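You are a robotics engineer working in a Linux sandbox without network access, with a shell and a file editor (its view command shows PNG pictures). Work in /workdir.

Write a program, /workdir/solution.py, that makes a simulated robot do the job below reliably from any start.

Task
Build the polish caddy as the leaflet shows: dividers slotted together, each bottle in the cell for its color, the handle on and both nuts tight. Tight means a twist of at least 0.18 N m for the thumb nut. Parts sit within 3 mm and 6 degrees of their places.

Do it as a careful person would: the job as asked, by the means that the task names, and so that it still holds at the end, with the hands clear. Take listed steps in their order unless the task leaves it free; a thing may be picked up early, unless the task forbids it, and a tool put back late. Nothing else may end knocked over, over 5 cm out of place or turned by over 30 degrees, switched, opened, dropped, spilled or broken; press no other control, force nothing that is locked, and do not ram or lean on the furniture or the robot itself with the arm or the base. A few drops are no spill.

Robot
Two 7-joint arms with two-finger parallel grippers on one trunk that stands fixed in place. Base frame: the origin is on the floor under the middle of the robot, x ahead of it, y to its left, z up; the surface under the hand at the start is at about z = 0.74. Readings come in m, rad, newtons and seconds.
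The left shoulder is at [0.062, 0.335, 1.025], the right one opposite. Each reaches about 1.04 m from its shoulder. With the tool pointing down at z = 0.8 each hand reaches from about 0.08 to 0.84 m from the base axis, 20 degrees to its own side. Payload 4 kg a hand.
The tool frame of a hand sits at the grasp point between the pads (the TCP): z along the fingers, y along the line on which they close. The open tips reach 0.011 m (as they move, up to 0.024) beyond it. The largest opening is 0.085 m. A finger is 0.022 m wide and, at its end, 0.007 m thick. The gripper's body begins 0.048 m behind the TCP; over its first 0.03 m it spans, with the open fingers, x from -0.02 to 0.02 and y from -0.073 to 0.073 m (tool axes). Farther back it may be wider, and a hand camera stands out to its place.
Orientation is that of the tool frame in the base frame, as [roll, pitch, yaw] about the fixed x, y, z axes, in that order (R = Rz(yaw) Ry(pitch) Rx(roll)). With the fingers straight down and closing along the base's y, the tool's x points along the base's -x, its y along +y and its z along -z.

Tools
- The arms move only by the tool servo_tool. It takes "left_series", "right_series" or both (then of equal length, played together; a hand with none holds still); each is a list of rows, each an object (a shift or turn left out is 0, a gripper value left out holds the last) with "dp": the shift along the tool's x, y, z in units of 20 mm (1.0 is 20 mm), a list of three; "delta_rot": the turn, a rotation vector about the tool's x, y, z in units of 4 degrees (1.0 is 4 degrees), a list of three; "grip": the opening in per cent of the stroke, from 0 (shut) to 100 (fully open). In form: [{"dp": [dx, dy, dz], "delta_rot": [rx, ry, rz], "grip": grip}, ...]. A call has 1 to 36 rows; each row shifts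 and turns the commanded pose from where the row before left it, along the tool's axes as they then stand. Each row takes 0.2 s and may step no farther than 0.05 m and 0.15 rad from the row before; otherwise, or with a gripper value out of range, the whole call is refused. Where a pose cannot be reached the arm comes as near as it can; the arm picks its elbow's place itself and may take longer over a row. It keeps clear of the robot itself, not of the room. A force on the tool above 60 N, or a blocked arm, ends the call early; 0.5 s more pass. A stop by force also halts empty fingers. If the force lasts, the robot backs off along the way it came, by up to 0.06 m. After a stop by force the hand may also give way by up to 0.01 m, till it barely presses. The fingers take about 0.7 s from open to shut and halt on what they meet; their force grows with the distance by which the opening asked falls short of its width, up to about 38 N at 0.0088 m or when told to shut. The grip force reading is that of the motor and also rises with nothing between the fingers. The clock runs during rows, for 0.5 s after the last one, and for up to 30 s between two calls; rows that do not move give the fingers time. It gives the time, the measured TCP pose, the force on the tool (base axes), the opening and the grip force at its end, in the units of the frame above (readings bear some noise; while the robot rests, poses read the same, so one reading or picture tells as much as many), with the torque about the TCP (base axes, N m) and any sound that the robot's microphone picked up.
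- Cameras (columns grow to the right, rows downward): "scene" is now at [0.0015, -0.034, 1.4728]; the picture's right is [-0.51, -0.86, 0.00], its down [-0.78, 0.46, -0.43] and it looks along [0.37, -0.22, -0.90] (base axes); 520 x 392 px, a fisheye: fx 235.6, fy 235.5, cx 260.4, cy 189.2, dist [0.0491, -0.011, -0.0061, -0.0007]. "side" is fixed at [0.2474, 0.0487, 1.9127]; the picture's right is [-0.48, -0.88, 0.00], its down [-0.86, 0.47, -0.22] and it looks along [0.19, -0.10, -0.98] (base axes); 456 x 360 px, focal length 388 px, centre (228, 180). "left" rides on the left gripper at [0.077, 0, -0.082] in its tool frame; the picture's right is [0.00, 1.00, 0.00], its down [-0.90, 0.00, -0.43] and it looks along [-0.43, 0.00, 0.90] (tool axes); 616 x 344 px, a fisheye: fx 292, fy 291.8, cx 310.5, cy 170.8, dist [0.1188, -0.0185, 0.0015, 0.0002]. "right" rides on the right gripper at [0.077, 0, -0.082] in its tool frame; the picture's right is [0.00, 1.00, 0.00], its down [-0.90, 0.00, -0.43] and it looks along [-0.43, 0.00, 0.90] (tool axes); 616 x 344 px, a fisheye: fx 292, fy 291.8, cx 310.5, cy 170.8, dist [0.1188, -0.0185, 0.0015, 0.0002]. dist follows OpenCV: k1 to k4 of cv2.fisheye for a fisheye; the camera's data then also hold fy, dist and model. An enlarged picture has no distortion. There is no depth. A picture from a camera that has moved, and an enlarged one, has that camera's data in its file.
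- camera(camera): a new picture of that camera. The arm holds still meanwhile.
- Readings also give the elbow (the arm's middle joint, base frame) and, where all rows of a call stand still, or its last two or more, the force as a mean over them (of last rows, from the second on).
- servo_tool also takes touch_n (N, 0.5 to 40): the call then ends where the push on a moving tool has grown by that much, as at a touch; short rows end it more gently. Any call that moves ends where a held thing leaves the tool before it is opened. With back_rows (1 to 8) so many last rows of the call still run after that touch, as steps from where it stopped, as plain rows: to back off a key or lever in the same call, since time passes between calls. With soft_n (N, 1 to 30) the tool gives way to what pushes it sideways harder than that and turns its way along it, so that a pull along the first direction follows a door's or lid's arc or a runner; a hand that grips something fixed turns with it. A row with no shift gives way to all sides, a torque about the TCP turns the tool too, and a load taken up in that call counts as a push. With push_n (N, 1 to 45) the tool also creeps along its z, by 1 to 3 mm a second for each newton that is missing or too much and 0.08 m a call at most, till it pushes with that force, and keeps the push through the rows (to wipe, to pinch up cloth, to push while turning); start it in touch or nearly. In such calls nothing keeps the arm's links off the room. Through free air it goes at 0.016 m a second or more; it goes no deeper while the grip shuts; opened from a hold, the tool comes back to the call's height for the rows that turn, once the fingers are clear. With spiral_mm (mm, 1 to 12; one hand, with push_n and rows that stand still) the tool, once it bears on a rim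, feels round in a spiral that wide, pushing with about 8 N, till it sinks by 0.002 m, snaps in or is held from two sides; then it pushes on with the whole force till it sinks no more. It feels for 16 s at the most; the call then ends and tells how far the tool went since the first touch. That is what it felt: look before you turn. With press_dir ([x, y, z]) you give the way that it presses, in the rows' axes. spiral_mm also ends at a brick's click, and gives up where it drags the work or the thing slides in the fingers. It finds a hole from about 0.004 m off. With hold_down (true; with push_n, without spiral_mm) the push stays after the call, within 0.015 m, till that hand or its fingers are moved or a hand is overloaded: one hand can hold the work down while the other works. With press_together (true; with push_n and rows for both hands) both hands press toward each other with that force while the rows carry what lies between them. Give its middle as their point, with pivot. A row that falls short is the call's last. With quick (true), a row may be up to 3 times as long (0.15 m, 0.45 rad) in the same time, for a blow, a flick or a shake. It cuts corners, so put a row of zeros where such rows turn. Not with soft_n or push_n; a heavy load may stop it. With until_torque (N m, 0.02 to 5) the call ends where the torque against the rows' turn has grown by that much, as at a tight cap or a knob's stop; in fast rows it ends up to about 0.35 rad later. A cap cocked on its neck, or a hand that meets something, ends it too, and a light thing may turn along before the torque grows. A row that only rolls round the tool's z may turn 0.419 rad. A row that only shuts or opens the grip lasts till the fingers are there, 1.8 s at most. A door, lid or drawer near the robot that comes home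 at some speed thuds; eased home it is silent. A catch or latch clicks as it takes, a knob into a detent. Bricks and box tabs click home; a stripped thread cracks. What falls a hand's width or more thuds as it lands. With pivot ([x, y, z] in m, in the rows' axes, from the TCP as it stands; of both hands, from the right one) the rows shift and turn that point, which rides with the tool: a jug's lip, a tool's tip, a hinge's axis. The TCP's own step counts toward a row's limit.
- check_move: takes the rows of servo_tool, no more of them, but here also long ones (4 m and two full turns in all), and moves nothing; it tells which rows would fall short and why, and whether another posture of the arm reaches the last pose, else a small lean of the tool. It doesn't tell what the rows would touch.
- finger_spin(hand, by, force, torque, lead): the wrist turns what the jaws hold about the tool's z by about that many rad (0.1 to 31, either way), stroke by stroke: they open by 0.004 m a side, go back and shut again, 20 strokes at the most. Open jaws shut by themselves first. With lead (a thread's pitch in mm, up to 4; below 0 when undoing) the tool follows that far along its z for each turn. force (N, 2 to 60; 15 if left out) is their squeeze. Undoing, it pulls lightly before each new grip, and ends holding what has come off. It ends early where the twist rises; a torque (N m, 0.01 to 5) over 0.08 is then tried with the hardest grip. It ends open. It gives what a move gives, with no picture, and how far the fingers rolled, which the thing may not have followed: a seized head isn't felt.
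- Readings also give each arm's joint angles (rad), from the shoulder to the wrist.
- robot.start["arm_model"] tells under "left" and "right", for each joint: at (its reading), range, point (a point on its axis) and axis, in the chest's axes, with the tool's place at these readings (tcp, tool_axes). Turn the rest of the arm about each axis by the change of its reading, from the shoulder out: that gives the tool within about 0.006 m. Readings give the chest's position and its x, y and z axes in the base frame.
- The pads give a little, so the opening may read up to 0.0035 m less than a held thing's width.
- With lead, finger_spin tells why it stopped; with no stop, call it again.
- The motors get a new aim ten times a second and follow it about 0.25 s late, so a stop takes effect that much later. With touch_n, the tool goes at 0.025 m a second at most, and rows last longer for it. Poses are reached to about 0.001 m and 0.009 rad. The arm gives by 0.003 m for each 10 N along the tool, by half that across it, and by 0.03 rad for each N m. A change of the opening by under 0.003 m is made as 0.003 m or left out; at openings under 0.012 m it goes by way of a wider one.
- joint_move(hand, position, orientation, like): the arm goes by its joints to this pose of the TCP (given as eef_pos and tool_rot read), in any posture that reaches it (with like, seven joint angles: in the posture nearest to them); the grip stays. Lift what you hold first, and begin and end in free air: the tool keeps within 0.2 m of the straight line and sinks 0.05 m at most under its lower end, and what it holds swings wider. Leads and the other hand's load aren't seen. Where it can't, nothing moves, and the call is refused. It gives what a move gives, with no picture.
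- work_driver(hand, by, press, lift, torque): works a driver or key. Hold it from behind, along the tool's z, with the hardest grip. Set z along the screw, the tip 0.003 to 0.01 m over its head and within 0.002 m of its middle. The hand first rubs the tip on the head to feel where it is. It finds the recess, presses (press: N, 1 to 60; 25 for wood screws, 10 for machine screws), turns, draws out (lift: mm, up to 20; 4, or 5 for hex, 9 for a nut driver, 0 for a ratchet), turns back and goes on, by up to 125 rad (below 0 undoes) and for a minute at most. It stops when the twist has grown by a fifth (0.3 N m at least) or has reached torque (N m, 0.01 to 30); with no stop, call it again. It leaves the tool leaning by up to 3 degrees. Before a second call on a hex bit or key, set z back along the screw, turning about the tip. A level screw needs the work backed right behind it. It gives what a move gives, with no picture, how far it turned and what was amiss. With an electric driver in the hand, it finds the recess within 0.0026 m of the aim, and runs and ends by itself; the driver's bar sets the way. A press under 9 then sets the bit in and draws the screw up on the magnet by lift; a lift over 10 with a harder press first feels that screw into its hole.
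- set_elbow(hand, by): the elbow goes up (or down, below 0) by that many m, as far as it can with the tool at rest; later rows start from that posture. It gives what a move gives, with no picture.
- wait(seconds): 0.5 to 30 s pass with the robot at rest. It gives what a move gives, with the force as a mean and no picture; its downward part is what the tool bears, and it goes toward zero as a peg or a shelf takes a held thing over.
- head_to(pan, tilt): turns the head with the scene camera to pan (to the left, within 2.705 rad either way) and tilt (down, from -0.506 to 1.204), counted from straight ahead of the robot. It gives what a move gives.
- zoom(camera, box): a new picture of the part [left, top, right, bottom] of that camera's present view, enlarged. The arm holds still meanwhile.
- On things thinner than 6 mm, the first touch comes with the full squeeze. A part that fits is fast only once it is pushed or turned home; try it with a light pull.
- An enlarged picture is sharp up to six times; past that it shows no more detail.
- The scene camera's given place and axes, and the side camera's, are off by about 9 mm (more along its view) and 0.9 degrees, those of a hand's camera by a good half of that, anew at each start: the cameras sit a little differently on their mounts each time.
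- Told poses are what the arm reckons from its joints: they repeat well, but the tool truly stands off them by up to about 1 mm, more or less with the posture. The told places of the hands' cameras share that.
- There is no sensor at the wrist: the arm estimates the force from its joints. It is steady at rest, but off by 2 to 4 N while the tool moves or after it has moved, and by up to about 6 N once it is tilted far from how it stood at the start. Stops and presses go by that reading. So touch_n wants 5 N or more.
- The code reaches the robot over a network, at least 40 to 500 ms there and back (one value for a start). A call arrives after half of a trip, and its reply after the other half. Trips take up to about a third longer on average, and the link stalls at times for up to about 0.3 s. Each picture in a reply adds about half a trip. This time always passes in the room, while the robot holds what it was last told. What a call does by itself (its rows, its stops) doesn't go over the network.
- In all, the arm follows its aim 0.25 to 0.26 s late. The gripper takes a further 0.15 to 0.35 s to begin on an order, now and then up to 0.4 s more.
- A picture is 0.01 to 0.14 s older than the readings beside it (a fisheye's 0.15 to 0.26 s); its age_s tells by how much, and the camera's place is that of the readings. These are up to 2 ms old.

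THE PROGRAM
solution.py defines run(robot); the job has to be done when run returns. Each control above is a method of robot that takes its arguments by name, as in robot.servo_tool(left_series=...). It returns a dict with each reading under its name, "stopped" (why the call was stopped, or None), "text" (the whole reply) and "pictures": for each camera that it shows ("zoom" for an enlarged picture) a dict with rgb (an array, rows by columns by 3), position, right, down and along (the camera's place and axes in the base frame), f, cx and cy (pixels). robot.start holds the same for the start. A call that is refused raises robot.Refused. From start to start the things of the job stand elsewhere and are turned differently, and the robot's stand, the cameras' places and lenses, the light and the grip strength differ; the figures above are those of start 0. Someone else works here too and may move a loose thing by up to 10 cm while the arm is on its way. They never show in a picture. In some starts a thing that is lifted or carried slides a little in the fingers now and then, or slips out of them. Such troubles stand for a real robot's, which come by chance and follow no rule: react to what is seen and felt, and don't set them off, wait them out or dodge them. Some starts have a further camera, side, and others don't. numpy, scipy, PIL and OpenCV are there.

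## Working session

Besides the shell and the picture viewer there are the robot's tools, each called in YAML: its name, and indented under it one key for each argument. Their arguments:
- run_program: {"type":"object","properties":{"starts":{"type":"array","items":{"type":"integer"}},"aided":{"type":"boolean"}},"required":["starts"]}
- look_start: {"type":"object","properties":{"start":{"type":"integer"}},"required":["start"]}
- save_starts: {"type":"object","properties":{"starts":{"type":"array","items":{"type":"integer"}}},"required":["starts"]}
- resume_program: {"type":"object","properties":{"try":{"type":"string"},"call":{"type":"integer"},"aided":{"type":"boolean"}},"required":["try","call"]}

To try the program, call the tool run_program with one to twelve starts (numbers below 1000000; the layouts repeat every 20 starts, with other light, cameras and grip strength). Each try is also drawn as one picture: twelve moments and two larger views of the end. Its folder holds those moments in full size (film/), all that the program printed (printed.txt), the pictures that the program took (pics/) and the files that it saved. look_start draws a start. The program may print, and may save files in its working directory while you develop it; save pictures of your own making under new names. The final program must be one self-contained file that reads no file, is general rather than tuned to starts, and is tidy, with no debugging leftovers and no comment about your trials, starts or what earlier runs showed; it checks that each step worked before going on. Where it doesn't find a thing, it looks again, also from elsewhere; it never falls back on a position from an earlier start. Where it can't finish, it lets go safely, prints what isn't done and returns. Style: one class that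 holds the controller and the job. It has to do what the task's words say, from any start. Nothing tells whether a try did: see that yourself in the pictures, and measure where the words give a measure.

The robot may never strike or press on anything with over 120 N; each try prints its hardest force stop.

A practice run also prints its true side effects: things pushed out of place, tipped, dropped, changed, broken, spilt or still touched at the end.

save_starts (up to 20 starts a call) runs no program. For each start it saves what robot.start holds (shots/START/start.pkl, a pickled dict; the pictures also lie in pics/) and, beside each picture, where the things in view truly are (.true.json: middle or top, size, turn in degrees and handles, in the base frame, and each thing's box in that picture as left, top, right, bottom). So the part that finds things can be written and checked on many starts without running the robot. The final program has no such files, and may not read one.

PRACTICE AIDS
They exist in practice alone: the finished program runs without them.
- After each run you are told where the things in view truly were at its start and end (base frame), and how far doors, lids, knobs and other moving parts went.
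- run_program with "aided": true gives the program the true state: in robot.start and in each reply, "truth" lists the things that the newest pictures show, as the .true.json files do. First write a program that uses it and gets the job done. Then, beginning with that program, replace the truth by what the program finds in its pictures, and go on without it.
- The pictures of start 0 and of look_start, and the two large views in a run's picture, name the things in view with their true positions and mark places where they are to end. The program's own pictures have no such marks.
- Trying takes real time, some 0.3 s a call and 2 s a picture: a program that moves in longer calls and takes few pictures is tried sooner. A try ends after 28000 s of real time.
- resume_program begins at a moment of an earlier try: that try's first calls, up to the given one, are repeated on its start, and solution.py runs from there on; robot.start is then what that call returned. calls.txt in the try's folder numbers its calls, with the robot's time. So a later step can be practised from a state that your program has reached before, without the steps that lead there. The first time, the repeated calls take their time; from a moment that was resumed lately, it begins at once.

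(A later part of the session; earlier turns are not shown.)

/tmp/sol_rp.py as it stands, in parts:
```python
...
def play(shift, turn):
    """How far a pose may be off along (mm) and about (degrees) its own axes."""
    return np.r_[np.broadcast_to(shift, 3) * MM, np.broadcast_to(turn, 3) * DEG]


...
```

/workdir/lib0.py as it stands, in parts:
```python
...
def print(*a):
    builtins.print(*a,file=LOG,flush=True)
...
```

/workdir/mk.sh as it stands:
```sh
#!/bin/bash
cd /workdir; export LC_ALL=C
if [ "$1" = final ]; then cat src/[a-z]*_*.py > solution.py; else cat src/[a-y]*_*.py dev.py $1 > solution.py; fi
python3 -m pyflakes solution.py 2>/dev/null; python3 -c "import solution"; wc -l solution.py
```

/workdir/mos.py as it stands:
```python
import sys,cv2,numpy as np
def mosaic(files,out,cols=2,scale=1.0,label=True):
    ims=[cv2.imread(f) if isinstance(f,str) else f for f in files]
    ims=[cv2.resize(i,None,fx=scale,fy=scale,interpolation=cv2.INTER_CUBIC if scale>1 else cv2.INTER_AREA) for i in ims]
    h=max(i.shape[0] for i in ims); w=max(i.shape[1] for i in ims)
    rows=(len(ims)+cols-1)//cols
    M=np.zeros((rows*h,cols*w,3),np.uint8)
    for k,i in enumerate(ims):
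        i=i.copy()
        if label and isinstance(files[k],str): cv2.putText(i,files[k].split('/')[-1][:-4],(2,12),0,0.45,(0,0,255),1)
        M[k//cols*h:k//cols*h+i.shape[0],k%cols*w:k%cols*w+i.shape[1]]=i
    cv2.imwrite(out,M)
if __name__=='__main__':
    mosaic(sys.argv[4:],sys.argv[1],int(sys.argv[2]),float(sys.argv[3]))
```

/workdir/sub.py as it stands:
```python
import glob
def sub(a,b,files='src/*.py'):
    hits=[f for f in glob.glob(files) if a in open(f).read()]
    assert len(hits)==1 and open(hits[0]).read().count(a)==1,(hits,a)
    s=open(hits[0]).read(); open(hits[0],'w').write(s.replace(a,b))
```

```bash
cd /workdir && for k in handle nut bottle; do echo -n "$k: "; cat runs/034_start*/log.txt runs/030_start*/log.txt | awk -v k=$k '/ inspect /{m=$NF; if (m>best) {best=m; mt=$(NF-2)}} /^  rummage/{ if ($0 ~ k && $0 ~ /True/) printf "%s/%s ", mt, best; best=0}'; echo; done
```

```text
handle: 0.89/1.27 0.71/0.81 0.63/0.72 0.63/0.69 0.62/0.64 0.82/1.08 0.84/1.13 0.84/1.08 0.59/0.70 0.82/1.06 0.84/1.12 0.84/1.11 0.82/1.03 0.84/1.11 0.84/1.09 0.83/1.10 0.84/1.04 0.80/1.23 0.79/1.21 0.75/1.19 0.81/1.20 0.82/1.22 0.81/1.21 0.81/1.20 0.83/1.22 0.84/1.23 0.83/1.19 0.84/1.24 0.85/1.19 0.81/1.13 0.84/1.15 0.83/1.15 0.83/1.15 0.83/1.12 0.84/1.15 0.80/1.10 0.80/1.13 0.84/1.14 0.79/1.09 0.65/0.83 0.78/1.12 
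nut: 0.82/1.36 0.88/1.30 0.92/1.42 0.92/1.48 0.84/1.38 0.89/1.23 0.92/1.47 0.93/1.43 0.69/0.98 0.70/0.99 0.80/1.09 0.75/0.91 0.94/1.49 0.91/1.41 0.79/1.19 0.85/1.18 0.81/1.17 0.79/1.24 0.90/1.41 0.51/0.86 0.87/1.23 0.91/1.38 0.96/1.53 0.97/1.52 0.98/1.53 0.97/1.54 
bottle: 0.80/1.13 0.81/1.17 0.64/1.02 0.88/1.18 0.87/1.26 0.80/1.01 0.73/1.13 0.68/1.07 0.67/0.99 0.74/1.14 0.83/1.30 0.83/1.17 0.64/1.17 0.91/1.32 0.71/1.02 0.73/1.15 0.92/1.36 0.95/1.40 0.73/1.07 0.61/1.06 0.86/1.35 0.79/1.24 0.83/1.07 
```

```bash
cd /workdir && tail -14 /tmp/rp_11.txt
```

```text
28.8 #444 short tilt 107 z7 True err 1 -1 -0 0.90/1.99 33s
28.9 #79 long  tilt 90 z1 True err 1 -2 0 0.75/1.78 35s
28.9 #247 short tilt 69 z16 True err 5 1 0 0.77/1.36 33s
28.9 #271 short tilt 71 z15 True err 5 0 -0 0.79/1.29 32s
28.9 #295 short tilt 73 z12 True err 4 0 -0 0.79/1.34 31s
28.9 #412 short tilt 76 z32 True err 1 0 0 0.88/1.43 35s
29.40 #653 short tilt 0 z19 True err 1 0 0 0.86/1.80 33s
29.40 #1032 short tilt 0 z19 True err 1 1 -0 0.90/1.92 30s
29.43 #609 short tilt 90 z1 True err 1 -0 -0 0.95/2.10 31s
29.43 #665 short tilt 90 z1 True err 1 -0 0 0.92/2.05 30s
29.43 #235 short tilt 5 z27 True err 1 0 -1 0.56/0.43 0.67/0.50 0.62/0.44 0.92/1.04 99s
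29.47 #223 short tilt 90 z2 True err 1 -0 0 0.88/2.10 33s
29.46 #180 short tilt 0 z27 True err 1 0 -0 0.75/0.66 0.73/0.63 0.76/0.71 0.94/1.03 99s
49 54 [8, 11, 14, 43, 44]
```

```bash
cd /workdir && python3 - <<'EOF'
from sub import sub
sub('if best.merit < 0.75 or best.match < 0.5:','if best.merit < 0.85 or best.match < 0.5:')
EOF
./mk.sh final && python3 unused.py solution.py; awk 'length>120{print FILENAME": "FNR": "length}' src/*.py; sed -n '/def plan_stroke/,/return None/p' src/g_plan.py
```

```text
1685 solution.py
unused method __init__
unused func run
121
src/b_parts.py: 110: 121
    def plan_stroke(self, part):
        """How shut fingers can push a part from behind to more room; None where they cannot."""
        maps, points = self.terrain(part, MARGINS), place(part.pose, cloud(part.pieces, 2 * MM))
        leans = np.array([(0, 0, 0), (0, 25, 0), (25, 0, 0), (-25, 0, 0)]) * DEG  # upright, ahead, to the sides
        for (way, distance), lean in product(self.shifts(part, points[::len(points) // 500 + 1], maps), leans):
            strokes, lean = [], place(pose(turn=(0, 0, bearing(way))), lean)
            for aside, turn in product(np.arange(-12, 13, 4) * MM, np.arange(4) * np.pi / 2):
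                track = stance(points.mean(0), bearing(way)) @ pose((0, aside, 0))
                along, across, _ = place(np.linalg.inv(track), points).T
                along = np.where(np.abs(across) < 0.012, along, 1)
                tip = (*place(track, (along.min(), 0, 0))[:2], points[along < along.min() + 5 * MM, 2].min() - 4 * MM)
                touch = stance(tip, bearing(way) + turn, lean) @ pose((0, 0, -fingertips(0) * MM))
                path = [pose(step * way) @ touch for step in np.linspace(-0.018, distance - 0.008, 12)]
                short = 1.1 * MM - min(self.headroom(maps[0], place(tool, hand_cloud(0))).min() for tool in path)
                touch, *path = (lifted(tool, max(short, 0)) for tool in [touch] + path)
                if (clashes(place(np.linalg.inv(lifted(touch, 1.3 * MM)), points), 0, 0)
                        and not clashes(place(np.linalg.inv(path[0]), points), 0, 2 * MM)):
                    strokes += [Record(hand=hand, path=path, way=way, effort=400 * (abs(aside) + max(short, 0))
                                       + max(self.effort(hand, tool, maps, 0) for tool in path)) for hand in HANDS]
            best = min(strokes, key=lambda stroke: stroke.effort, default=None)
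            if best and best.effort < np.inf:
                return best
        return None
```

```bash
cd /workdir && python3 - <<'EOF'
from sub import sub
sub('"""Grasps from above at the seats, pinches across the faces and from edge to edge, points in slots and on the rim."""','"""Grasps from above at the seats, pinches across the faces and edge to edge, points in slots and on the rim."""')
EOF
./mk.sh final; ls -la /tmp/falls_*.pkl; OMP_NUM_THREADS=1 timeout 570 python3 cover.py c /tmp/cov_c11.pkl
```

```text
1685 solution.py
-rw-r--r-- 1 agent agent 38453 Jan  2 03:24 /tmp/falls_a.pkl
-rw-r--r-- 1 agent agent 38102 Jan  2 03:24 /tmp/falls_b.pkl
-rw-r--r-- 1 agent agent 13107 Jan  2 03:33 /tmp/falls_c.pkl
-rw-r--r-- 1 agent agent 11885 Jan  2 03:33 /tmp/falls_d.pkl
-rw-r--r-- 1 agent agent 11684 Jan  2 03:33 /tmp/falls_e.pkl
('base', 'NONE', 3) 1
('base', 'direct', 0) 9
('base', 'handover', 0) 1
('base', 'stop', 0) 11
("handle's stand", 'direct', 0) 1
("handle's stand", 'handover', 0) 5
('table', 'direct', 0) 4
('table', 'handover', 0) 39
('table', 'handover', 1) 1
('table', 'stop', 0) 4
('table', 'stop', 1) 1
77 mean time 9.522224243585166
```

run_program:
  starts: [110,111,112,113,114,115,116,117,118,119]

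```text
start 110: the program ran to its end; ended at 2281 s after 1445 calls; force stops 0; side effects: none; picture: runs/036_start110/film.png
truly, at the start (base frame, m): caddy base middle [0.527, -0.141, 0.759], turned -93.0 degrees; long divider middle [0.567, 0.234, 0.767], turned -67.0 degrees; short divider middle [0.498, 0.268, 0.767], turned -67.0 degrees; short divider middle [0.543, 0.161, 0.767], turned -67.0 degrees; short divider middle [0.452, 0.249, 0.767], turned -67.0 degrees; short divider middle [0.497, 0.142, 0.767], turned -67.0 degrees; gel polish bottle middle [0.619, -0.43, 0.778], turned -90.0 degrees; gel polish bottle middle [0.625, -0.491, 0.778], turned -113.0 degrees; gel polish bottle middle [0.576, -0.673, 0.778], turned 145.0 degrees; gel polish bottle middle [0.377, -0.5, 0.778], turned 26.0 degrees; gel polish bottle middle [0.657, -0.368, 0.778], turned 83.0 degrees; gel polish bottle middle [0.524, -0.509, 0.778], turned 81.0 degrees; gel polish bottle middle [0.73, -0.228, 0.778], turned 43.0 degrees; gel polish bottle middle [0.4, -0.329, 0.778], turned -38.0 degrees; gel polish bottle middle [0.444, -0.477, 0.778], turned -82.0 degrees; gel polish bottle middle [0.412, -0.148, 0.778], turned 46.0 degrees
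truly, at the end (base frame, m): caddy base middle [0.534, -0.136, 0.759], turned -90.0 degrees; long divider middle [0.535, -0.136, 0.773], turned -90.0 degrees; short divider middle [0.535, -0.116, 0.773], turned 0.0 degrees; short divider middle [0.534, -0.076, 0.773], turned 0.0 degrees; short divider middle [0.535, -0.196, 0.773], turned -180.0 degrees; short divider middle [0.535, -0.157, 0.773], turned -180.0 degrees; gel polish bottle middle [0.514, -0.056, 0.792], turned -58.0 degrees; gel polish bottle middle [0.514, -0.096, 0.792], turned -47.0 degrees; gel polish bottle middle [0.514, -0.137, 0.792], turned -137.0 degrees; gel polish bottle middle [0.515, -0.177, 0.792], turned 96.0 degrees; gel polish bottle middle [0.515, -0.217, 0.792], turned 139.0 degrees; gel polish bottle middle [0.554, -0.056, 0.792], turned 125.0 degrees; gel polish bottle middle [0.555, -0.097, 0.792], turned 101.0 degrees; gel polish bottle middle [0.554, -0.137, 0.792], turned 28.0 degrees; gel polish bottle middle [0.554, -0.176, 0.792], turned -8.0 degrees; gel polish bottle middle [0.555, -0.216, 0.792], turned 85.0 degrees
The caddy is built.

start 111: the program ran to its end; ended at 2045 s after 1565 calls; force stops 0; side effects: none; picture: runs/036_start111/film.png
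truly, at the start (base frame, m): caddy base middle [0.55, 0.059, 0.759], turned -96.0 degrees; long divider middle [0.631, 0.421, 0.767], turned -83.0 degrees; short divider middle [0.574, 0.473, 0.767], turned -83.0 degrees; short divider middle [0.588, 0.357, 0.767], turned -83.0 degrees; short divider middle [0.525, 0.467, 0.767], turned -83.0 degrees; short divider middle [0.538, 0.352, 0.767], turned -83.0 degrees; gel polish bottle middle [0.413, -0.026, 0.778], turned -151.0 degrees; gel polish bottle middle [0.803, -0.168, 0.778], turned 96.0 degrees; gel polish bottle middle [0.487, -0.263, 0.778], turned -30.0 degrees; gel polish bottle middle [0.725, -0.18, 0.778], turned 137.0 degrees; gel polish bottle middle [0.511, -0.354, 0.778], turned -13.0 degrees; gel polish bottle middle [0.399, -0.09, 0.778], turned 79.0 degrees; gel polish bottle middle [0.685, -0.324, 0.778], turned -123.0 degrees; gel polish bottle middle [0.413, -0.249, 0.778], turned 121.0 degrees; gel polish bottle middle [0.539, -0.152, 0.778], turned -176.0 degrees; gel polish bottle middle [0.566, -0.244, 0.778], turned -115.0 degrees
truly, at the end (base frame, m): caddy base middle [0.55, 0.059, 0.759], turned -96.0 degrees; long divider middle [0.55, 0.059, 0.773], turned 84.0 degrees; short divider middle [0.552, 0.08, 0.773], turned 174.0 degrees; short divider middle [0.556, 0.119, 0.773], turned -5.0 degrees; short divider middle [0.545, -0.001, 0.773], turned 174.0 degrees; short divider middle [0.548, 0.039, 0.773], turned -6.0 degrees; gel polish bottle middle [0.537, 0.141, 0.792], turned -127.0 degrees; gel polish bottle middle [0.534, 0.1, 0.792], turned 125.0 degrees; gel polish bottle middle [0.531, 0.061, 0.792], turned 94.0 degrees; gel polish bottle middle [0.526, 0.021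, 0.792], turned 159.0 degrees; gel polish bottle middle [0.521, -0.019, 0.792], turned 22.0 degrees; gel polish bottle middle [0.577, 0.137, 0.792], turned 103.0 degrees; gel polish bottle middle [0.575, 0.097, 0.792], turned -71.0 degrees; gel polish bottle middle [0.57, 0.057, 0.792], turned 157.0 degrees; gel polish bottle middle [0.565, 0.017, 0.792], turned -139.0 degrees; gel polish bottle middle [0.562, -0.023, 0.792], turned -69.0 degrees
The caddy is built.

start 112: the program ran to its end; ended at 1677 s after 1391 calls; force stops 0; side effects: none; picture: runs/036_start112/film.png
truly, at the start (base frame, m): caddy base middle [0.399, -0.163, 0.759], turned -98.0 degrees; long divider middle [0.422, 0.225, 0.767], turned -75.0 degrees; short divider middle [0.359, 0.269, 0.767], turned -75.0 degrees; short divider middle [0.389, 0.156, 0.767], turned -75.0 degrees; short divider middle [0.311, 0.256, 0.767], turned -75.0 degrees; short divider middle [0.34, 0.144, 0.767], turned -75.0 degrees; gel polish bottle middle [0.301, -0.512, 0.778], turned -38.0 degrees; gel polish bottle middle [0.284, -0.314, 0.778], turned -113.0 degrees; gel polish bottle middle [0.329, -0.381, 0.778], turned 153.0 degrees; gel polish bottle middle [0.345, -0.455, 0.778], turned 95.0 degrees; gel polish bottle middle [0.393, -0.618, 0.778], turned -71.0 degrees; gel polish bottle middle [0.368, -0.528, 0.778], turned 178.0 degrees; gel polish bottle middle [0.285, -0.157, 0.778], turned 44.0 degrees; gel polish bottle middle [0.566, -0.403, 0.778], turned -32.0 degrees; gel polish bottle middle [0.267, -0.625, 0.778], turned -28.0 degrees; gel polish bottle middle [0.257, -0.426, 0.778], turned 131.0 degrees
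truly, at the end (base frame, m): caddy base middle [0.4, -0.162, 0.759], turned -98.0 degrees; long divider middle [0.4, -0.162, 0.773], turned -98.0 degrees; short divider middle [0.402, -0.142, 0.773], turned -8.0 degrees; short divider middle [0.408, -0.103, 0.773], turned -8.0 degrees; short divider middle [0.391, -0.222, 0.773], turned 172.0 degrees; short divider middle [0.397, -0.182, 0.773], turned 172.0 degrees; gel polish bottle middle [0.392, -0.081, 0.792], turned 21.0 degrees; gel polish bottle middle [0.386, -0.119, 0.792], turned 177.0 degrees; gel polish bottle middle [0.38, -0.161, 0.792], turned 110.0 degrees; gel polish bottle middle [0.375, -0.199, 0.792], turned 157.0 degrees; gel polish bottle middle [0.369, -0.239, 0.792], turned 3.0 degrees; gel polish bottle middle [0.429, -0.086, 0.792], turned -115.0 degrees; gel polish bottle middle [0.425, -0.127, 0.792], turned 60.0 degrees; gel polish bottle middle [0.419, -0.166, 0.792], turned 26.0 degrees; gel polish bottle middle [0.414, -0.205, 0.792], turned 83.0 degrees; gel polish bottle middle [0.409, -0.244, 0.792], turned 68.0 degrees
The caddy is built.

start 113: the program crashed; ended at 1142 s after 825 calls; force stops 0; side effects: none; picture: runs/036_start113/film.png
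truly, at the start (base frame, m): caddy base middle [0.55, -0.028, 0.759], turned 89.0 degrees; long divider middle [0.597, 0.29, 0.767], turned -104.0 degrees; short divider middle [0.562, 0.359, 0.767], turned -104.0 degrees; short divider middle [0.534, 0.246, 0.767], turned -104.0 degrees; short divider middle [0.513, 0.371, 0.767], turned -104.0 degrees; short divider middle [0.486, 0.258, 0.767], turned -104.0 degrees; gel polish bottle middle [0.372, -0.473, 0.778], turned -90.0 degrees; gel polish bottle middle [0.549, -0.48, 0.778], turned 139.0 degrees; gel polish bottle middle [0.355, -0.235, 0.778], turned 59.0 degrees; gel polish bottle middle [0.434, -0.106, 0.778], turned -174.0 degrees; gel polish bottle middle [0.526, -0.285, 0.778], turned 111.0 degrees; gel polish bottle middle [0.409, -0.568, 0.778], turned 69.0 degrees; gel polish bottle middle [0.741, -0.138, 0.778], turned -152.0 degrees; gel polish bottle middle [0.463, -0.3, 0.778], turned -55.0 degrees; gel polish bottle middle [0.519, -0.41, 0.778], turned -111.0 degrees; gel polish bottle middle [0.725, -0.059, 0.778], turned -175.0 degrees
truly, at the end (base frame, m): caddy base middle [0.55, -0.028, 0.759], turned 89.0 degrees; long divider middle [0.55, -0.028, 0.773], turned 89.0 degrees; short divider middle [0.549, -0.048, 0.773], turned 179.0 degrees; short divider middle [0.549, -0.088, 0.773], turned 179.0 degrees; short divider middle [0.552, 0.032, 0.773], turned 179.0 degrees; short divider middle [0.551, -0.008, 0.773], turned 179.0 degrees; gel polish bottle middle [0.568, -0.108, 0.792], turned -34.0 degrees; gel polish bottle middle [0.569, -0.069, 0.792], turned -169.0 degrees; gel polish bottle middle [0.571, -0.029, 0.792], turned 80.0 degrees; gel polish bottle middle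 [0.569, 0.013, 0.792], turned -168.0 degrees; gel polish bottle middle [0.569, 0.05, 0.792], turned 145.0 degrees; gel polish bottle middle [0.529, -0.108, 0.792], turned 134.0 degrees; gel polish bottle middle [0.528, -0.067, 0.792], turned -96.0 degrees; gel polish bottle middle [0.53, -0.028, 0.792], turned -5.0 degrees; gel polish bottle middle [0.53, 0.011, 0.792], turned -39.0 degrees; gel polish bottle middle [0.531, 0.052, 0.792], turned -112.0 degrees
Traceback (most recent call last):
  File "solution.py", line 1685, in run
    CaddyBuilder(robot).build()
    ~~~~~~~~~~~~~~~~~~~~~~~~~^^
  File "solution.py", line 1675, in build
    self.install(part)
    ~~~~~~~~~~~~^^^^^^
  File "solution.py", line 1648, in install
    views = self.refresh(part)
  File "solution.py", line 1211, in refresh
    self.search(views, thing)
    ~~~~~~~~~~~^^^^^^^^^^^^^^
  File "solution.py", line 1100, in search
    if self.locate(views, thing):
       ~~~~~~~~~~~^^^^^^^^^^^^^^
  File "solution.py", line 908, in locate
    return any(way(views, thing) for way in (ways if thing.name in self.things else ways[::-1]))
  File "solution.py", line 908, in <genexpr>
    return any(way(views, thing) for way in (ways if thing.name in self.things else ways[::-1]))
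               ~~~^^^^^^^^^^^^^^
  File "solution.py", line 1069, in rummage
    best = max(best, self.inspect(part, guess), key=lambda body: body.merit)
                     ~~~~~~~~~~~~^^^^^^^^^^^^^
  File "solution.py", line 1060, in inspect
    bodies[k] = max(bodies[k], trial(bodies[k].pose @ hop), key=lambda body: body.merit)
                    ~~~~~~^^^
IndexError: list index out of range

start 114: the program ran to its end; ended at 1933 s after 1469 calls; force stops 0; side effects: none; picture: runs/036_start114/film.png
truly, at the start (base frame, m): caddy base middle [0.365, -0.032, 0.759], turned 88.0 degrees; long divider middle [0.428, 0.279, 0.767], turned -95.0 degrees; short divider middle [0.382, 0.341, 0.767], turned -95.0 degrees; short divider middle [0.373, 0.225, 0.767], turned -95.0 degrees; short divider middle [0.333, 0.345, 0.767], turned -95.0 degrees; short divider middle [0.323, 0.229, 0.767], turned -95.0 degrees; gel polish bottle middle [0.438, -0.321, 0.778], turned -104.0 degrees; gel polish bottle middle [0.411, -0.609, 0.778], turned 171.0 degrees; gel polish bottle middle [0.327, -0.514, 0.778], turned -46.0 degrees; gel polish bottle middle [0.607, -0.194, 0.778], turned 75.0 degrees; gel polish bottle middle [0.293, -0.39, 0.778], turned 25.0 degrees; gel polish bottle middle [0.304, -0.259, 0.778], turned 120.0 degrees; gel polish bottle middle [0.476, 0.1, 0.778], turned -55.0 degrees; gel polish bottle middle [0.243, -0.152, 0.778], turned -57.0 degrees; gel polish bottle middle [0.438, -0.416, 0.778], turned -19.0 degrees; gel polish bottle middle [0.472, -0.181, 0.778], turned -55.0 degrees
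truly, at the end (base frame, m): caddy base middle [0.365, -0.032, 0.759], turned 88.0 degrees; long divider middle [0.365, -0.031, 0.773], turned -91.0 degrees; short divider middle [0.364, -0.052, 0.773], turned 179.0 degrees; short divider middle [0.364, -0.092, 0.773], turned 178.0 degrees; short divider middle [0.366, 0.029, 0.773], turned 179.0 degrees; short divider middle [0.365, -0.011, 0.773], turned 179.0 degrees; gel polish bottle middle [0.382, -0.112, 0.792], turned -71.0 degrees; gel polish bottle middle [0.384, -0.072, 0.792], turned -103.0 degrees; gel polish bottle middle [0.384, -0.033, 0.792], turned 38.0 degrees; gel polish bottle middle [0.387, 0.008, 0.792], turned 98.0 degrees; gel polish bottle middle [0.387, 0.048, 0.792], turned 170.0 degrees; gel polish bottle middle [0.344, -0.112, 0.792], turned 143.0 degrees; gel polish bottle middle [0.345, -0.072, 0.792], turned -88.0 degrees; gel polish bottle middle [0.345, -0.032, 0.792], turned -50.0 degrees; gel polish bottle middle [0.346, 0.009, 0.792], turned 59.0 degrees; gel polish bottle middle [0.347, 0.049, 0.792], turned -19.0 degrees
The caddy is built.

start 115: the program ran to its end; ended at 1822 s after 1416 calls; force stops 0; side effects: none; picture: runs/036_start115/film.png
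truly, at the start (base frame, m): caddy base middle [0.421, -0.163, 0.759], turned -86.0 degrees; long divider middle [0.436, 0.181, 0.767], turned -109.0 degrees; short divider middle [0.407, 0.252, 0.767], turned -109.0 degrees; short divider middle [0.37, 0.142, 0.767], turned -109.0 degrees; short divider middle [0.359, 0.268, 0.767], turned -109.0 degrees; short divider middle [0.322, 0.158, 0.767], turned -109.0 degrees; gel polish bottle middle [0.288, -0.44, 0.778], turned 45.0 degrees; gel polish bottle middle [0.379, -0.709, 0.778], turned -168.0 degrees; gel polish bottle middle [0.327, -0.158, 0.778], turned -78.0 degrees; gel polish bottle middle [0.287, -0.223, 0.778], turned 33.0 degrees; gel polish bottle middle [0.468, -0.388, 0.778], turned 109.0 degrees; gel polish bottle middle [0.315, -0.356, 0.778], turned 72.0 degrees; gel polish bottle middle [0.509, -0.492, 0.778], turned -50.0 degrees; gel polish bottle middle [0.537, -0.374, 0.778], turned 75.0 degrees; gel polish bottle middle [0.406, -0.396, 0.778], turned 71.0 degrees; gel polish bottle middle [0.481, -0.621, 0.778], turned -6.0 degrees
truly, at the end (base frame, m): caddy base middle [0.421, -0.163, 0.759], turned -86.0 degrees; long divider middle [0.421, -0.163, 0.773], turned -86.0 degrees; short divider middle [0.42, -0.142, 0.773], turned -176.0 degrees; short divider middle [0.417, -0.103, 0.773], turned -176.0 degrees; short divider middle [0.426, -0.223, 0.773], turned -176.0 degrees; short divider middle [0.422, -0.183, 0.773], turned -176.0 degrees; gel polish bottle middle [0.396, -0.084, 0.792], turned 106.0 degrees; gel polish bottle middle [0.399, -0.123, 0.792], turned -70.0 degrees; gel polish bottle middle [0.401, -0.165, 0.792], turned -58.0 degrees; gel polish bottle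 middle [0.403, -0.204, 0.792], turned 58.0 degrees; gel polish bottle middle [0.407, -0.244, 0.792], turned 167.0 degrees; gel polish bottle middle [0.435, -0.081, 0.792], turned 113.0 degrees; gel polish bottle middle [0.439, -0.122, 0.792], turned 26.0 degrees; gel polish bottle middle [0.441, -0.161, 0.792], turned 142.0 degrees; gel polish bottle middle [0.444, -0.201, 0.792], turned 146.0 degrees; gel polish bottle middle [0.446, -0.24, 0.792], turned 88.0 degrees
The caddy is built.

start 116: the program ran to its end; ended at 2529 s after 1565 calls; force stops 0; side effects: none; picture: runs/036_start116/film.png
truly, at the start (base frame, m): caddy base middle [0.503, -0.129, 0.759], turned 90.0 degrees; long divider middle [0.642, 0.248, 0.767], turned -91.0 degrees; short divider middle [0.593, 0.307, 0.767], turned -91.0 degrees; short divider middle [0.591, 0.191, 0.767], turned -91.0 degrees; short divider middle [0.543, 0.307, 0.767], turned -91.0 degrees; short divider middle [0.541, 0.191, 0.767], turned -91.0 degrees; gel polish bottle middle [0.601, -0.321, 0.778], turned -62.0 degrees; gel polish bottle middle [0.399, -0.187, 0.778], turned -3.0 degrees; gel polish bottle middle [0.453, -0.553, 0.778], turned 139.0 degrees; gel polish bottle middle [0.647, -0.534, 0.778], turned -98.0 degrees; gel polish bottle middle [0.619, -0.196, 0.778], turned 2.0 degrees; gel polish bottle middle [0.516, -0.466, 0.778], turned 86.0 degrees; gel polish bottle middle [0.773, -0.167, 0.778], turned 162.0 degrees; gel polish bottle middle [0.539, -0.404, 0.778], turned -160.0 degrees; gel polish bottle middle [0.686, -0.445, 0.778], turned -45.0 degrees; gel polish bottle middle [0.462, -0.397, 0.778], turned 57.0 degrees
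truly, at the end (base frame, m): caddy base middle [0.505, -0.127, 0.759], turned 89.0 degrees; long divider middle [0.505, -0.127, 0.773], turned -90.0 degrees; short divider middle [0.505, -0.148, 0.773], turned -1.0 degrees; short divider middle [0.504, -0.187, 0.773], turned -1.0 degrees; short divider middle [0.506, -0.067, 0.773], turned 0.0 degrees; short divider middle [0.505, -0.107, 0.773], turned 0.0 degrees; gel polish bottle middle [0.525, -0.208, 0.792], turned -45.0 degrees; gel polish bottle middle [0.523, -0.168, 0.792], turned 14.0 degrees; gel polish bottle middle [0.524, -0.128, 0.792], turned -148.0 degrees; gel polish bottle middle [0.526, -0.087, 0.792], turned -32.0 degrees; gel polish bottle middle [0.526, -0.048, 0.792], turned -52.0 degrees; gel polish bottle middle [0.484, -0.208, 0.792], turned 121.0 degrees; gel polish bottle middle [0.485, -0.168, 0.792], turned -132.0 degrees; gel polish bottle middle [0.486, -0.128, 0.792], turned -97.0 degrees; gel polish bottle middle [0.485, -0.087, 0.792], turned 30.0 degrees; gel polish bottle middle [0.486, -0.048, 0.792], turned 128.0 degrees
The caddy is built.

start 117: the program ran to its end; ended at 1975 s after 1344 calls; force stops 0; side effects: none; picture: runs/036_start117/film.png
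truly, at the start (base frame, m): caddy base middle [0.403, -0.104, 0.759], turned -95.0 degrees; long divider middle [0.591, 0.248, 0.767], turned -92.0 degrees; short divider middle [0.543, 0.307, 0.767], turned -92.0 degrees; short divider middle [0.539, 0.191, 0.767], turned -92.0 degrees; short divider middle [0.493, 0.309, 0.767], turned -92.0 degrees; short divider middle [0.489, 0.193, 0.767], turned -92.0 degrees; gel polish bottle middle [0.506, -0.264, 0.778], turned 170.0 degrees; gel polish bottle middle [0.723, -0.235, 0.778], turned -74.0 degrees; gel polish bottle middle [0.431, -0.417, 0.778], turned -121.0 degrees; gel polish bottle middle [0.655, -0.358, 0.778], turned 13.0 degrees; gel polish bottle middle [0.55, -0.08, 0.778], turned 111.0 degrees; gel polish bottle middle [0.544, -0.624, 0.778], turned 129.0 degrees; gel polish bottle middle [0.738, -0.098, 0.778], turned 152.0 degrees; gel polish bottle middle [0.552, -0.393, 0.778], turned -173.0 degrees; gel polish bottle middle [0.527, -0.164, 0.778], turned -67.0 degrees; gel polish bottle middle [0.543, -0.01, 0.778], turned 4.0 degrees
truly, at the end (base frame, m): caddy base middle [0.403, -0.104, 0.759], turned -95.0 degrees; long divider middle [0.403, -0.104, 0.773], turned -95.0 degrees; short divider middle [0.405, -0.084, 0.773], turned -5.0 degrees; short divider middle [0.409, -0.044, 0.773], turned -5.0 degrees; short divider middle [0.398, -0.164, 0.773], turned -5.0 degrees; short divider middle [0.401, -0.124, 0.773], turned -5.0 degrees; gel polish bottle middle [0.39, -0.023, 0.792], turned -170.0 degrees; gel polish bottle middle [0.386, -0.062, 0.792], turned -133.0 degrees; gel polish bottle middle [0.382, -0.102, 0.792], turned -65.0 degrees; gel polish bottle middle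 [0.38, -0.142, 0.792], turned 57.0 degrees; gel polish bottle middle [0.376, -0.181, 0.792], turned 129.0 degrees; gel polish bottle middle [0.43, -0.026, 0.792], turned -160.0 degrees; gel polish bottle middle [0.427, -0.065, 0.792], turned -178.0 degrees; gel polish bottle middle [0.423, -0.105, 0.792], turned -110.0 degrees; gel polish bottle middle [0.419, -0.146, 0.792], turned -30.0 degrees; gel polish bottle middle [0.416, -0.185, 0.792], turned 32.0 degrees
The caddy is built.

start 118: the program ran to its end; ended at 2103 s after 1607 calls; force stops 0; side effects: none; picture: runs/036_start118/film.png
truly, at the start (base frame, m): caddy base middle [0.528, -0.133, 0.759], turned 84.0 degrees; long divider middle [0.533, 0.261, 0.767], turned -81.0 degrees; short divider middle [0.475, 0.311, 0.767], turned -81.0 degrees; short divider middle [0.493, 0.196, 0.767], turned -81.0 degrees; short divider middle [0.425, 0.303, 0.767], turned -81.0 degrees; short divider middle [0.443, 0.189, 0.767], turned -81.0 degrees; gel polish bottle middle [0.387, -0.452, 0.778], turned 97.0 degrees; gel polish bottle middle [0.682, -0.41, 0.778], turned -1.0 degrees; gel polish bottle middle [0.337, -0.3, 0.778], turned -4.0 degrees; gel polish bottle middle [0.521, -0.61, 0.778], turned 63.0 degrees; gel polish bottle middle [0.397, -0.347, 0.778], turned 149.0 degrees; gel polish bottle middle [0.502, -0.457, 0.778], turned 126.0 degrees; gel polish bottle middle [0.391, 0.018, 0.778], turned 31.0 degrees; gel polish bottle middle [0.37, -0.237, 0.778], turned -173.0 degrees; gel polish bottle middle [0.566, -0.401, 0.778], turned 74.0 degrees; gel polish bottle middle [0.511, -0.542, 0.778], turned -58.0 degrees
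truly, at the end (base frame, m): caddy base middle [0.535, -0.129, 0.759], turned 82.0 degrees; long divider middle [0.535, -0.129, 0.773], turned -98.0 degrees; short divider middle [0.532, -0.149, 0.773], turned -8.0 degrees; short divider middle [0.527, -0.188, 0.773], turned 173.0 degrees; short divider middle [0.543, -0.07, 0.773], turned -8.0 degrees; short divider middle [0.537, -0.109, 0.773], turned 172.0 degrees; gel polish bottle middle [0.543, -0.211, 0.792], turned 121.0 degrees; gel polish bottle middle [0.549, -0.171, 0.792], turned -55.0 degrees; gel polish bottle middle [0.554, -0.132, 0.792], turned 25.0 degrees; gel polish bottle middle [0.56, -0.092, 0.792], turned 128.0 degrees; gel polish bottle middle [0.565, -0.052, 0.792], turned 100.0 degrees; gel polish bottle middle [0.504, -0.206, 0.792], turned 151.0 degrees; gel polish bottle middle [0.51, -0.165, 0.792], turned 36.0 degrees; gel polish bottle middle [0.515, -0.126, 0.792], turned -137.0 degrees; gel polish bottle middle [0.52, -0.087, 0.792], turned 136.0 degrees; gel polish bottle middle [0.526, -0.047, 0.792], turned 20.0 degrees
The caddy is built.

start 119: the program ran to its end; ended at 1773 s after 1391 calls; force stops 0; side effects: none; picture: runs/036_start119/film.png
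truly, at the start (base frame, m): caddy base middle [0.524, -0.142, 0.759], turned -94.0 degrees; long divider middle [0.511, 0.18, 0.767], turned -94.0 degrees; short divider middle [0.466, 0.242, 0.767], turned -94.0 degrees; short divider middle [0.457, 0.126, 0.767], turned -94.0 degrees; short divider middle [0.416, 0.245, 0.767], turned -94.0 degrees; short divider middle [0.407, 0.129, 0.767], turned -94.0 degrees; gel polish bottle middle [0.448, -0.366, 0.778], turned -163.0 degrees; gel polish bottle middle [0.569, -0.464, 0.778], turned 90.0 degrees; gel polish bottle middle [0.398, -0.264, 0.778], turned -94.0 degrees; gel polish bottle middle [0.346, -0.454, 0.778], turned 121.0 degrees; gel polish bottle middle [0.651, -0.508, 0.778], turned -118.0 degrees; gel polish bottle middle [0.458, -0.488, 0.778], turned -132.0 degrees; gel polish bottle middle [0.693, -0.374, 0.778], turned 8.0 degrees; gel polish bottle middle [0.488, -0.623, 0.778], turned -8.0 degrees; gel polish bottle middle [0.376, -0.319, 0.778], turned 0.0 degrees; gel polish bottle middle [0.372, -0.524, 0.778], turned -149.0 degrees
truly, at the end (base frame, m): caddy base middle [0.525, -0.141, 0.759], turned -94.0 degrees; long divider middle [0.525, -0.141, 0.773], turned -94.0 degrees; short divider middle [0.527, -0.121, 0.773], turned -4.0 degrees; short divider middle [0.529, -0.081, 0.773], turned 176.0 degrees; short divider middle [0.521, -0.201, 0.773], turned 176.0 degrees; short divider middle [0.524, -0.162, 0.773], turned 176.0 degrees; gel polish bottle middle [0.511, -0.06, 0.792], turned -135.0 degrees; gel polish bottle middle [0.508, -0.099, 0.792], turned 145.0 degrees; gel polish bottle middle [0.505, -0.139, 0.792], turned -151.0 degrees; gel polish bottle middle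 [0.502, -0.18, 0.792], turned 178.0 degrees; gel polish bottle middle [0.5, -0.219, 0.792], turned -63.0 degrees; gel polish bottle middle [0.55, -0.063, 0.792], turned -81.0 degrees; gel polish bottle middle [0.548, -0.103, 0.792], turned 57.0 degrees; gel polish bottle middle [0.544, -0.144, 0.792], turned 80.0 degrees; gel polish bottle middle [0.542, -0.182, 0.792], turned 48.0 degrees; gel polish bottle middle [0.538, -0.223, 0.792], turned -62.0 degrees
The caddy is built.
```

```bash
cd /workdir; ls runs/036_start113 runs/036_start113/film | head -40; python3 - <<'EOF'
from PIL import Image
im=Image.open('runs/036_start113/film.png'); print(im.size)
EOF
tail -22 runs/036_start113/calls.txt | tr '\n' ';'
```

```text
runs/036_start113:
calls.txt
film
film.png
pics
printed.txt
solution.py

runs/036_start113/film:
00_0s.png
01_45s.png
02_83s.png
03_138s.png
04_194s.png
05_268s.png
06_375s.png
07_517s.png
08_715s.png
09_840s.png
10_981s.png
11_1142s.png
(1280, 1000)
804 1104.3 s servo_tool;805 1105.3 s servo_tool;806 1106.5 s wait;807 1106.7 s zoom;808 1109.4 s servo_tool;809 1110.6 s wait;810 1110.8 s zoom;811 1113.3 s servo_tool;812 1115.3 s servo_tool;813 1117.3 s servo_tool;814 1119.3 s servo_tool;815 1124.3 s servo_tool;816 1126.3 s servo_tool;817 1127.5 s wait;818 1127.7 s zoom;819 1128.0 s zoom;820 1128.4 s zoom;821 1128.7 s zoom;822 1129.0 s zoom;823 1141.0 s zoom;824 1141.3 s zoom;825 1141.7 s zoom;
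```

View /workdir/runs/036_start113/film.png

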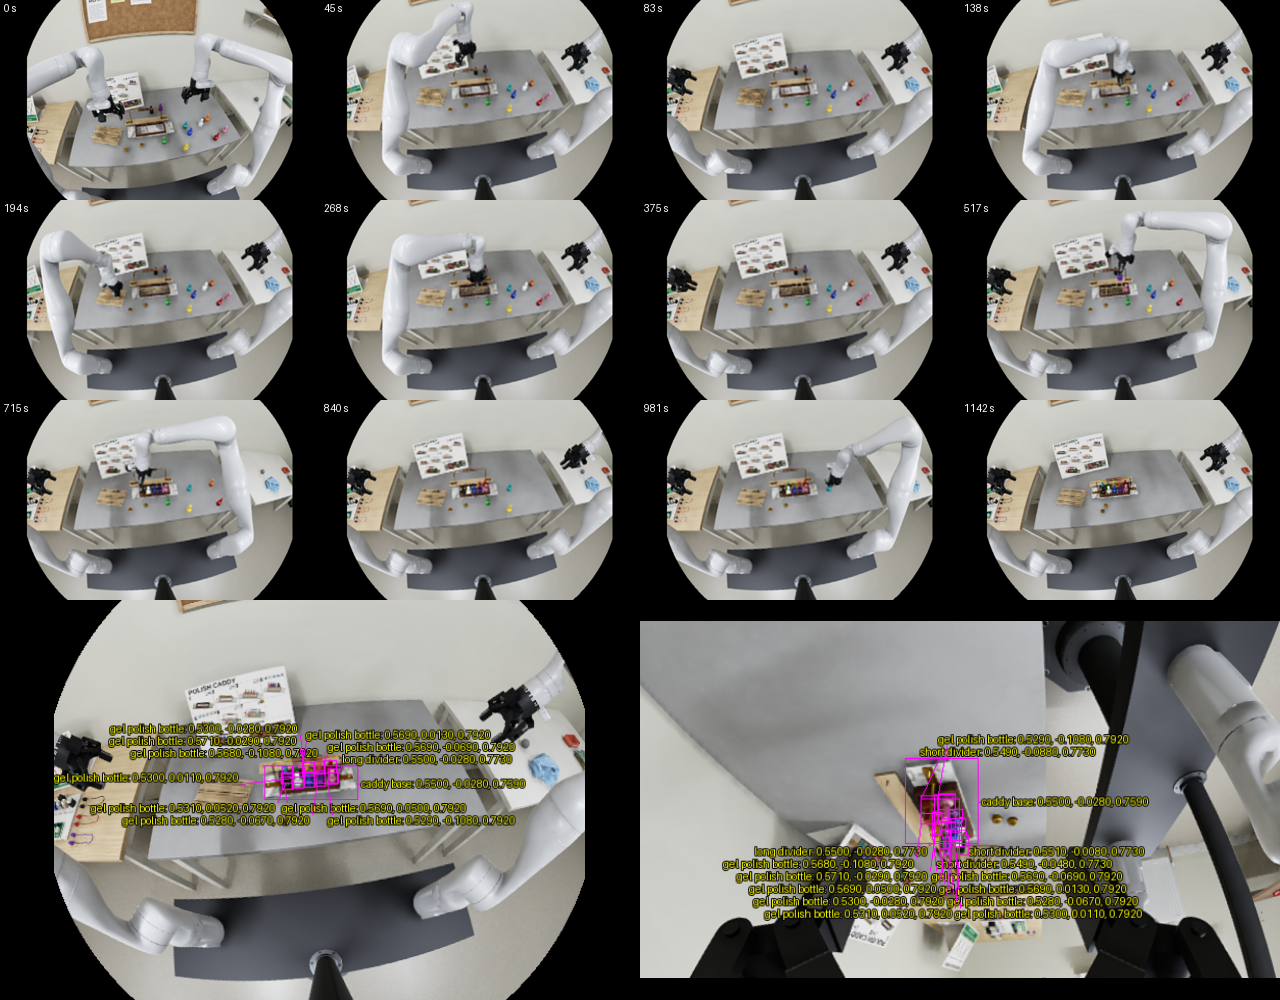

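```bash
cd /workdir; F=$(ls runs/036_start113/pics/*_zoom.png | sort -V | tail -10); echo $F | tr ' ' '\n' | tail -10 | xargs -n1 basename | tr '\n' ' '; python3 mos.py /tmp/m.jpg 5 0.42 $F; python3 -c "
from PIL import Image; print(Image.open('/tmp/m.jpg').size)"
```

```text
862_zoom.png 865_zoom.png 873_zoom.png 874_zoom.png 875_zoom.png 876_zoom.png 877_zoom.png 878_zoom.png 879_zoom.png 880_zoom.png (1295, 518)
```

View /tmp/m.jpg

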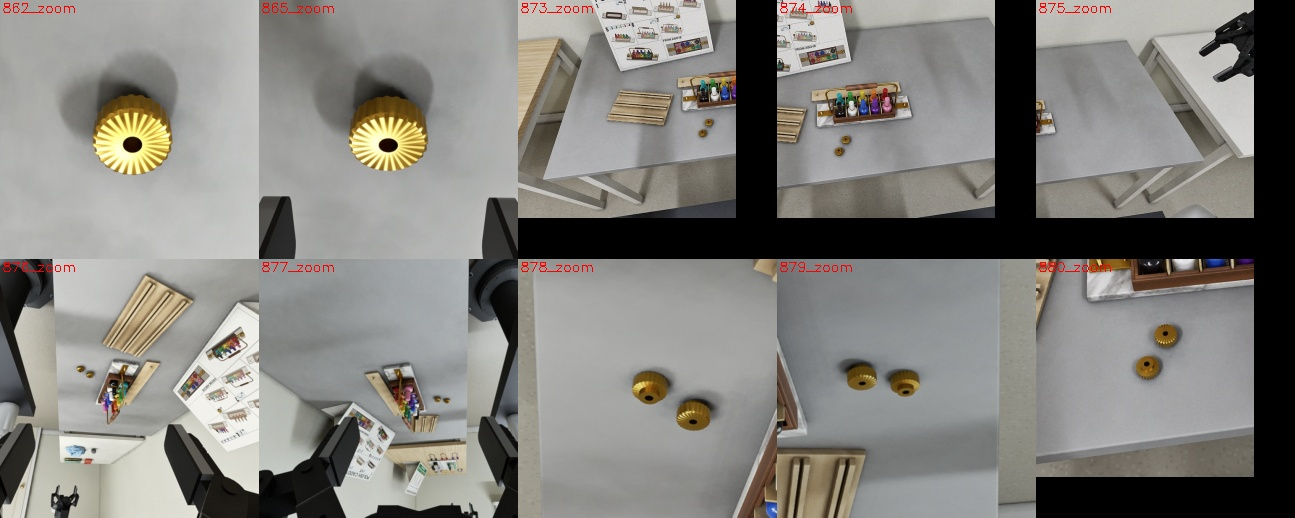

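```bash
cd /workdir && python3 - <<'EOF'
from sub import sub
sub('''            bodies.sort(key=lambda body: -body.merit)
            k, (shift, turn) = chance.integers(count), np.split(chance.normal(0, play((10, 4, 8), (20, 3, 3))), 2)
''','''            bodies = sorted(bodies, key=lambda body: -body.merit)[:count]
            k, (shift, turn) = chance.integers(len(bodies)), np.split(chance.normal(0, play((10, 4, 8), (20, 3, 3))), 2)
''')
EOF
python3 - <<'EOF'
import glob,re,cv2,numpy as np,json
rows=[]
for s in (110,111,112,114,115,116,117,118,119):
    fs=sorted(glob.glob(f'/workdir/runs/036_start{s}/pics/*_zoom.png'),key=lambda f:int(re.findall(r'\d+',f)[-1]))
    # the last overview's middle scene picture is too early; take the last three pictures (other hand, scene, working hand)
    ims=[cv2.resize(cv2.imread(f),(250,250),interpolation=cv2.INTER_AREA) for f in fs[-2:]]
    f=sorted(glob.glob(f'/workdir/runs/036_start{s}/film/*.png'))[-1]; im=cv2.imread(f)
    ims.append(cv2.resize(im[110:290,150:390],(333,250),interpolation=cv2.INTER_CUBIC))
    r=np.hstack(ims); cv2.putText(r,str(s),(4,18),0,.6,(0,0,255),2); rows.append(r)
rows.append(np.zeros_like(rows[0]))
cv2.imwrite('/tmp/m.jpg',np.hstack([np.vstack(rows[:5]),np.vstack(rows[5:])]))
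EOF
```

```text
(no output)
```

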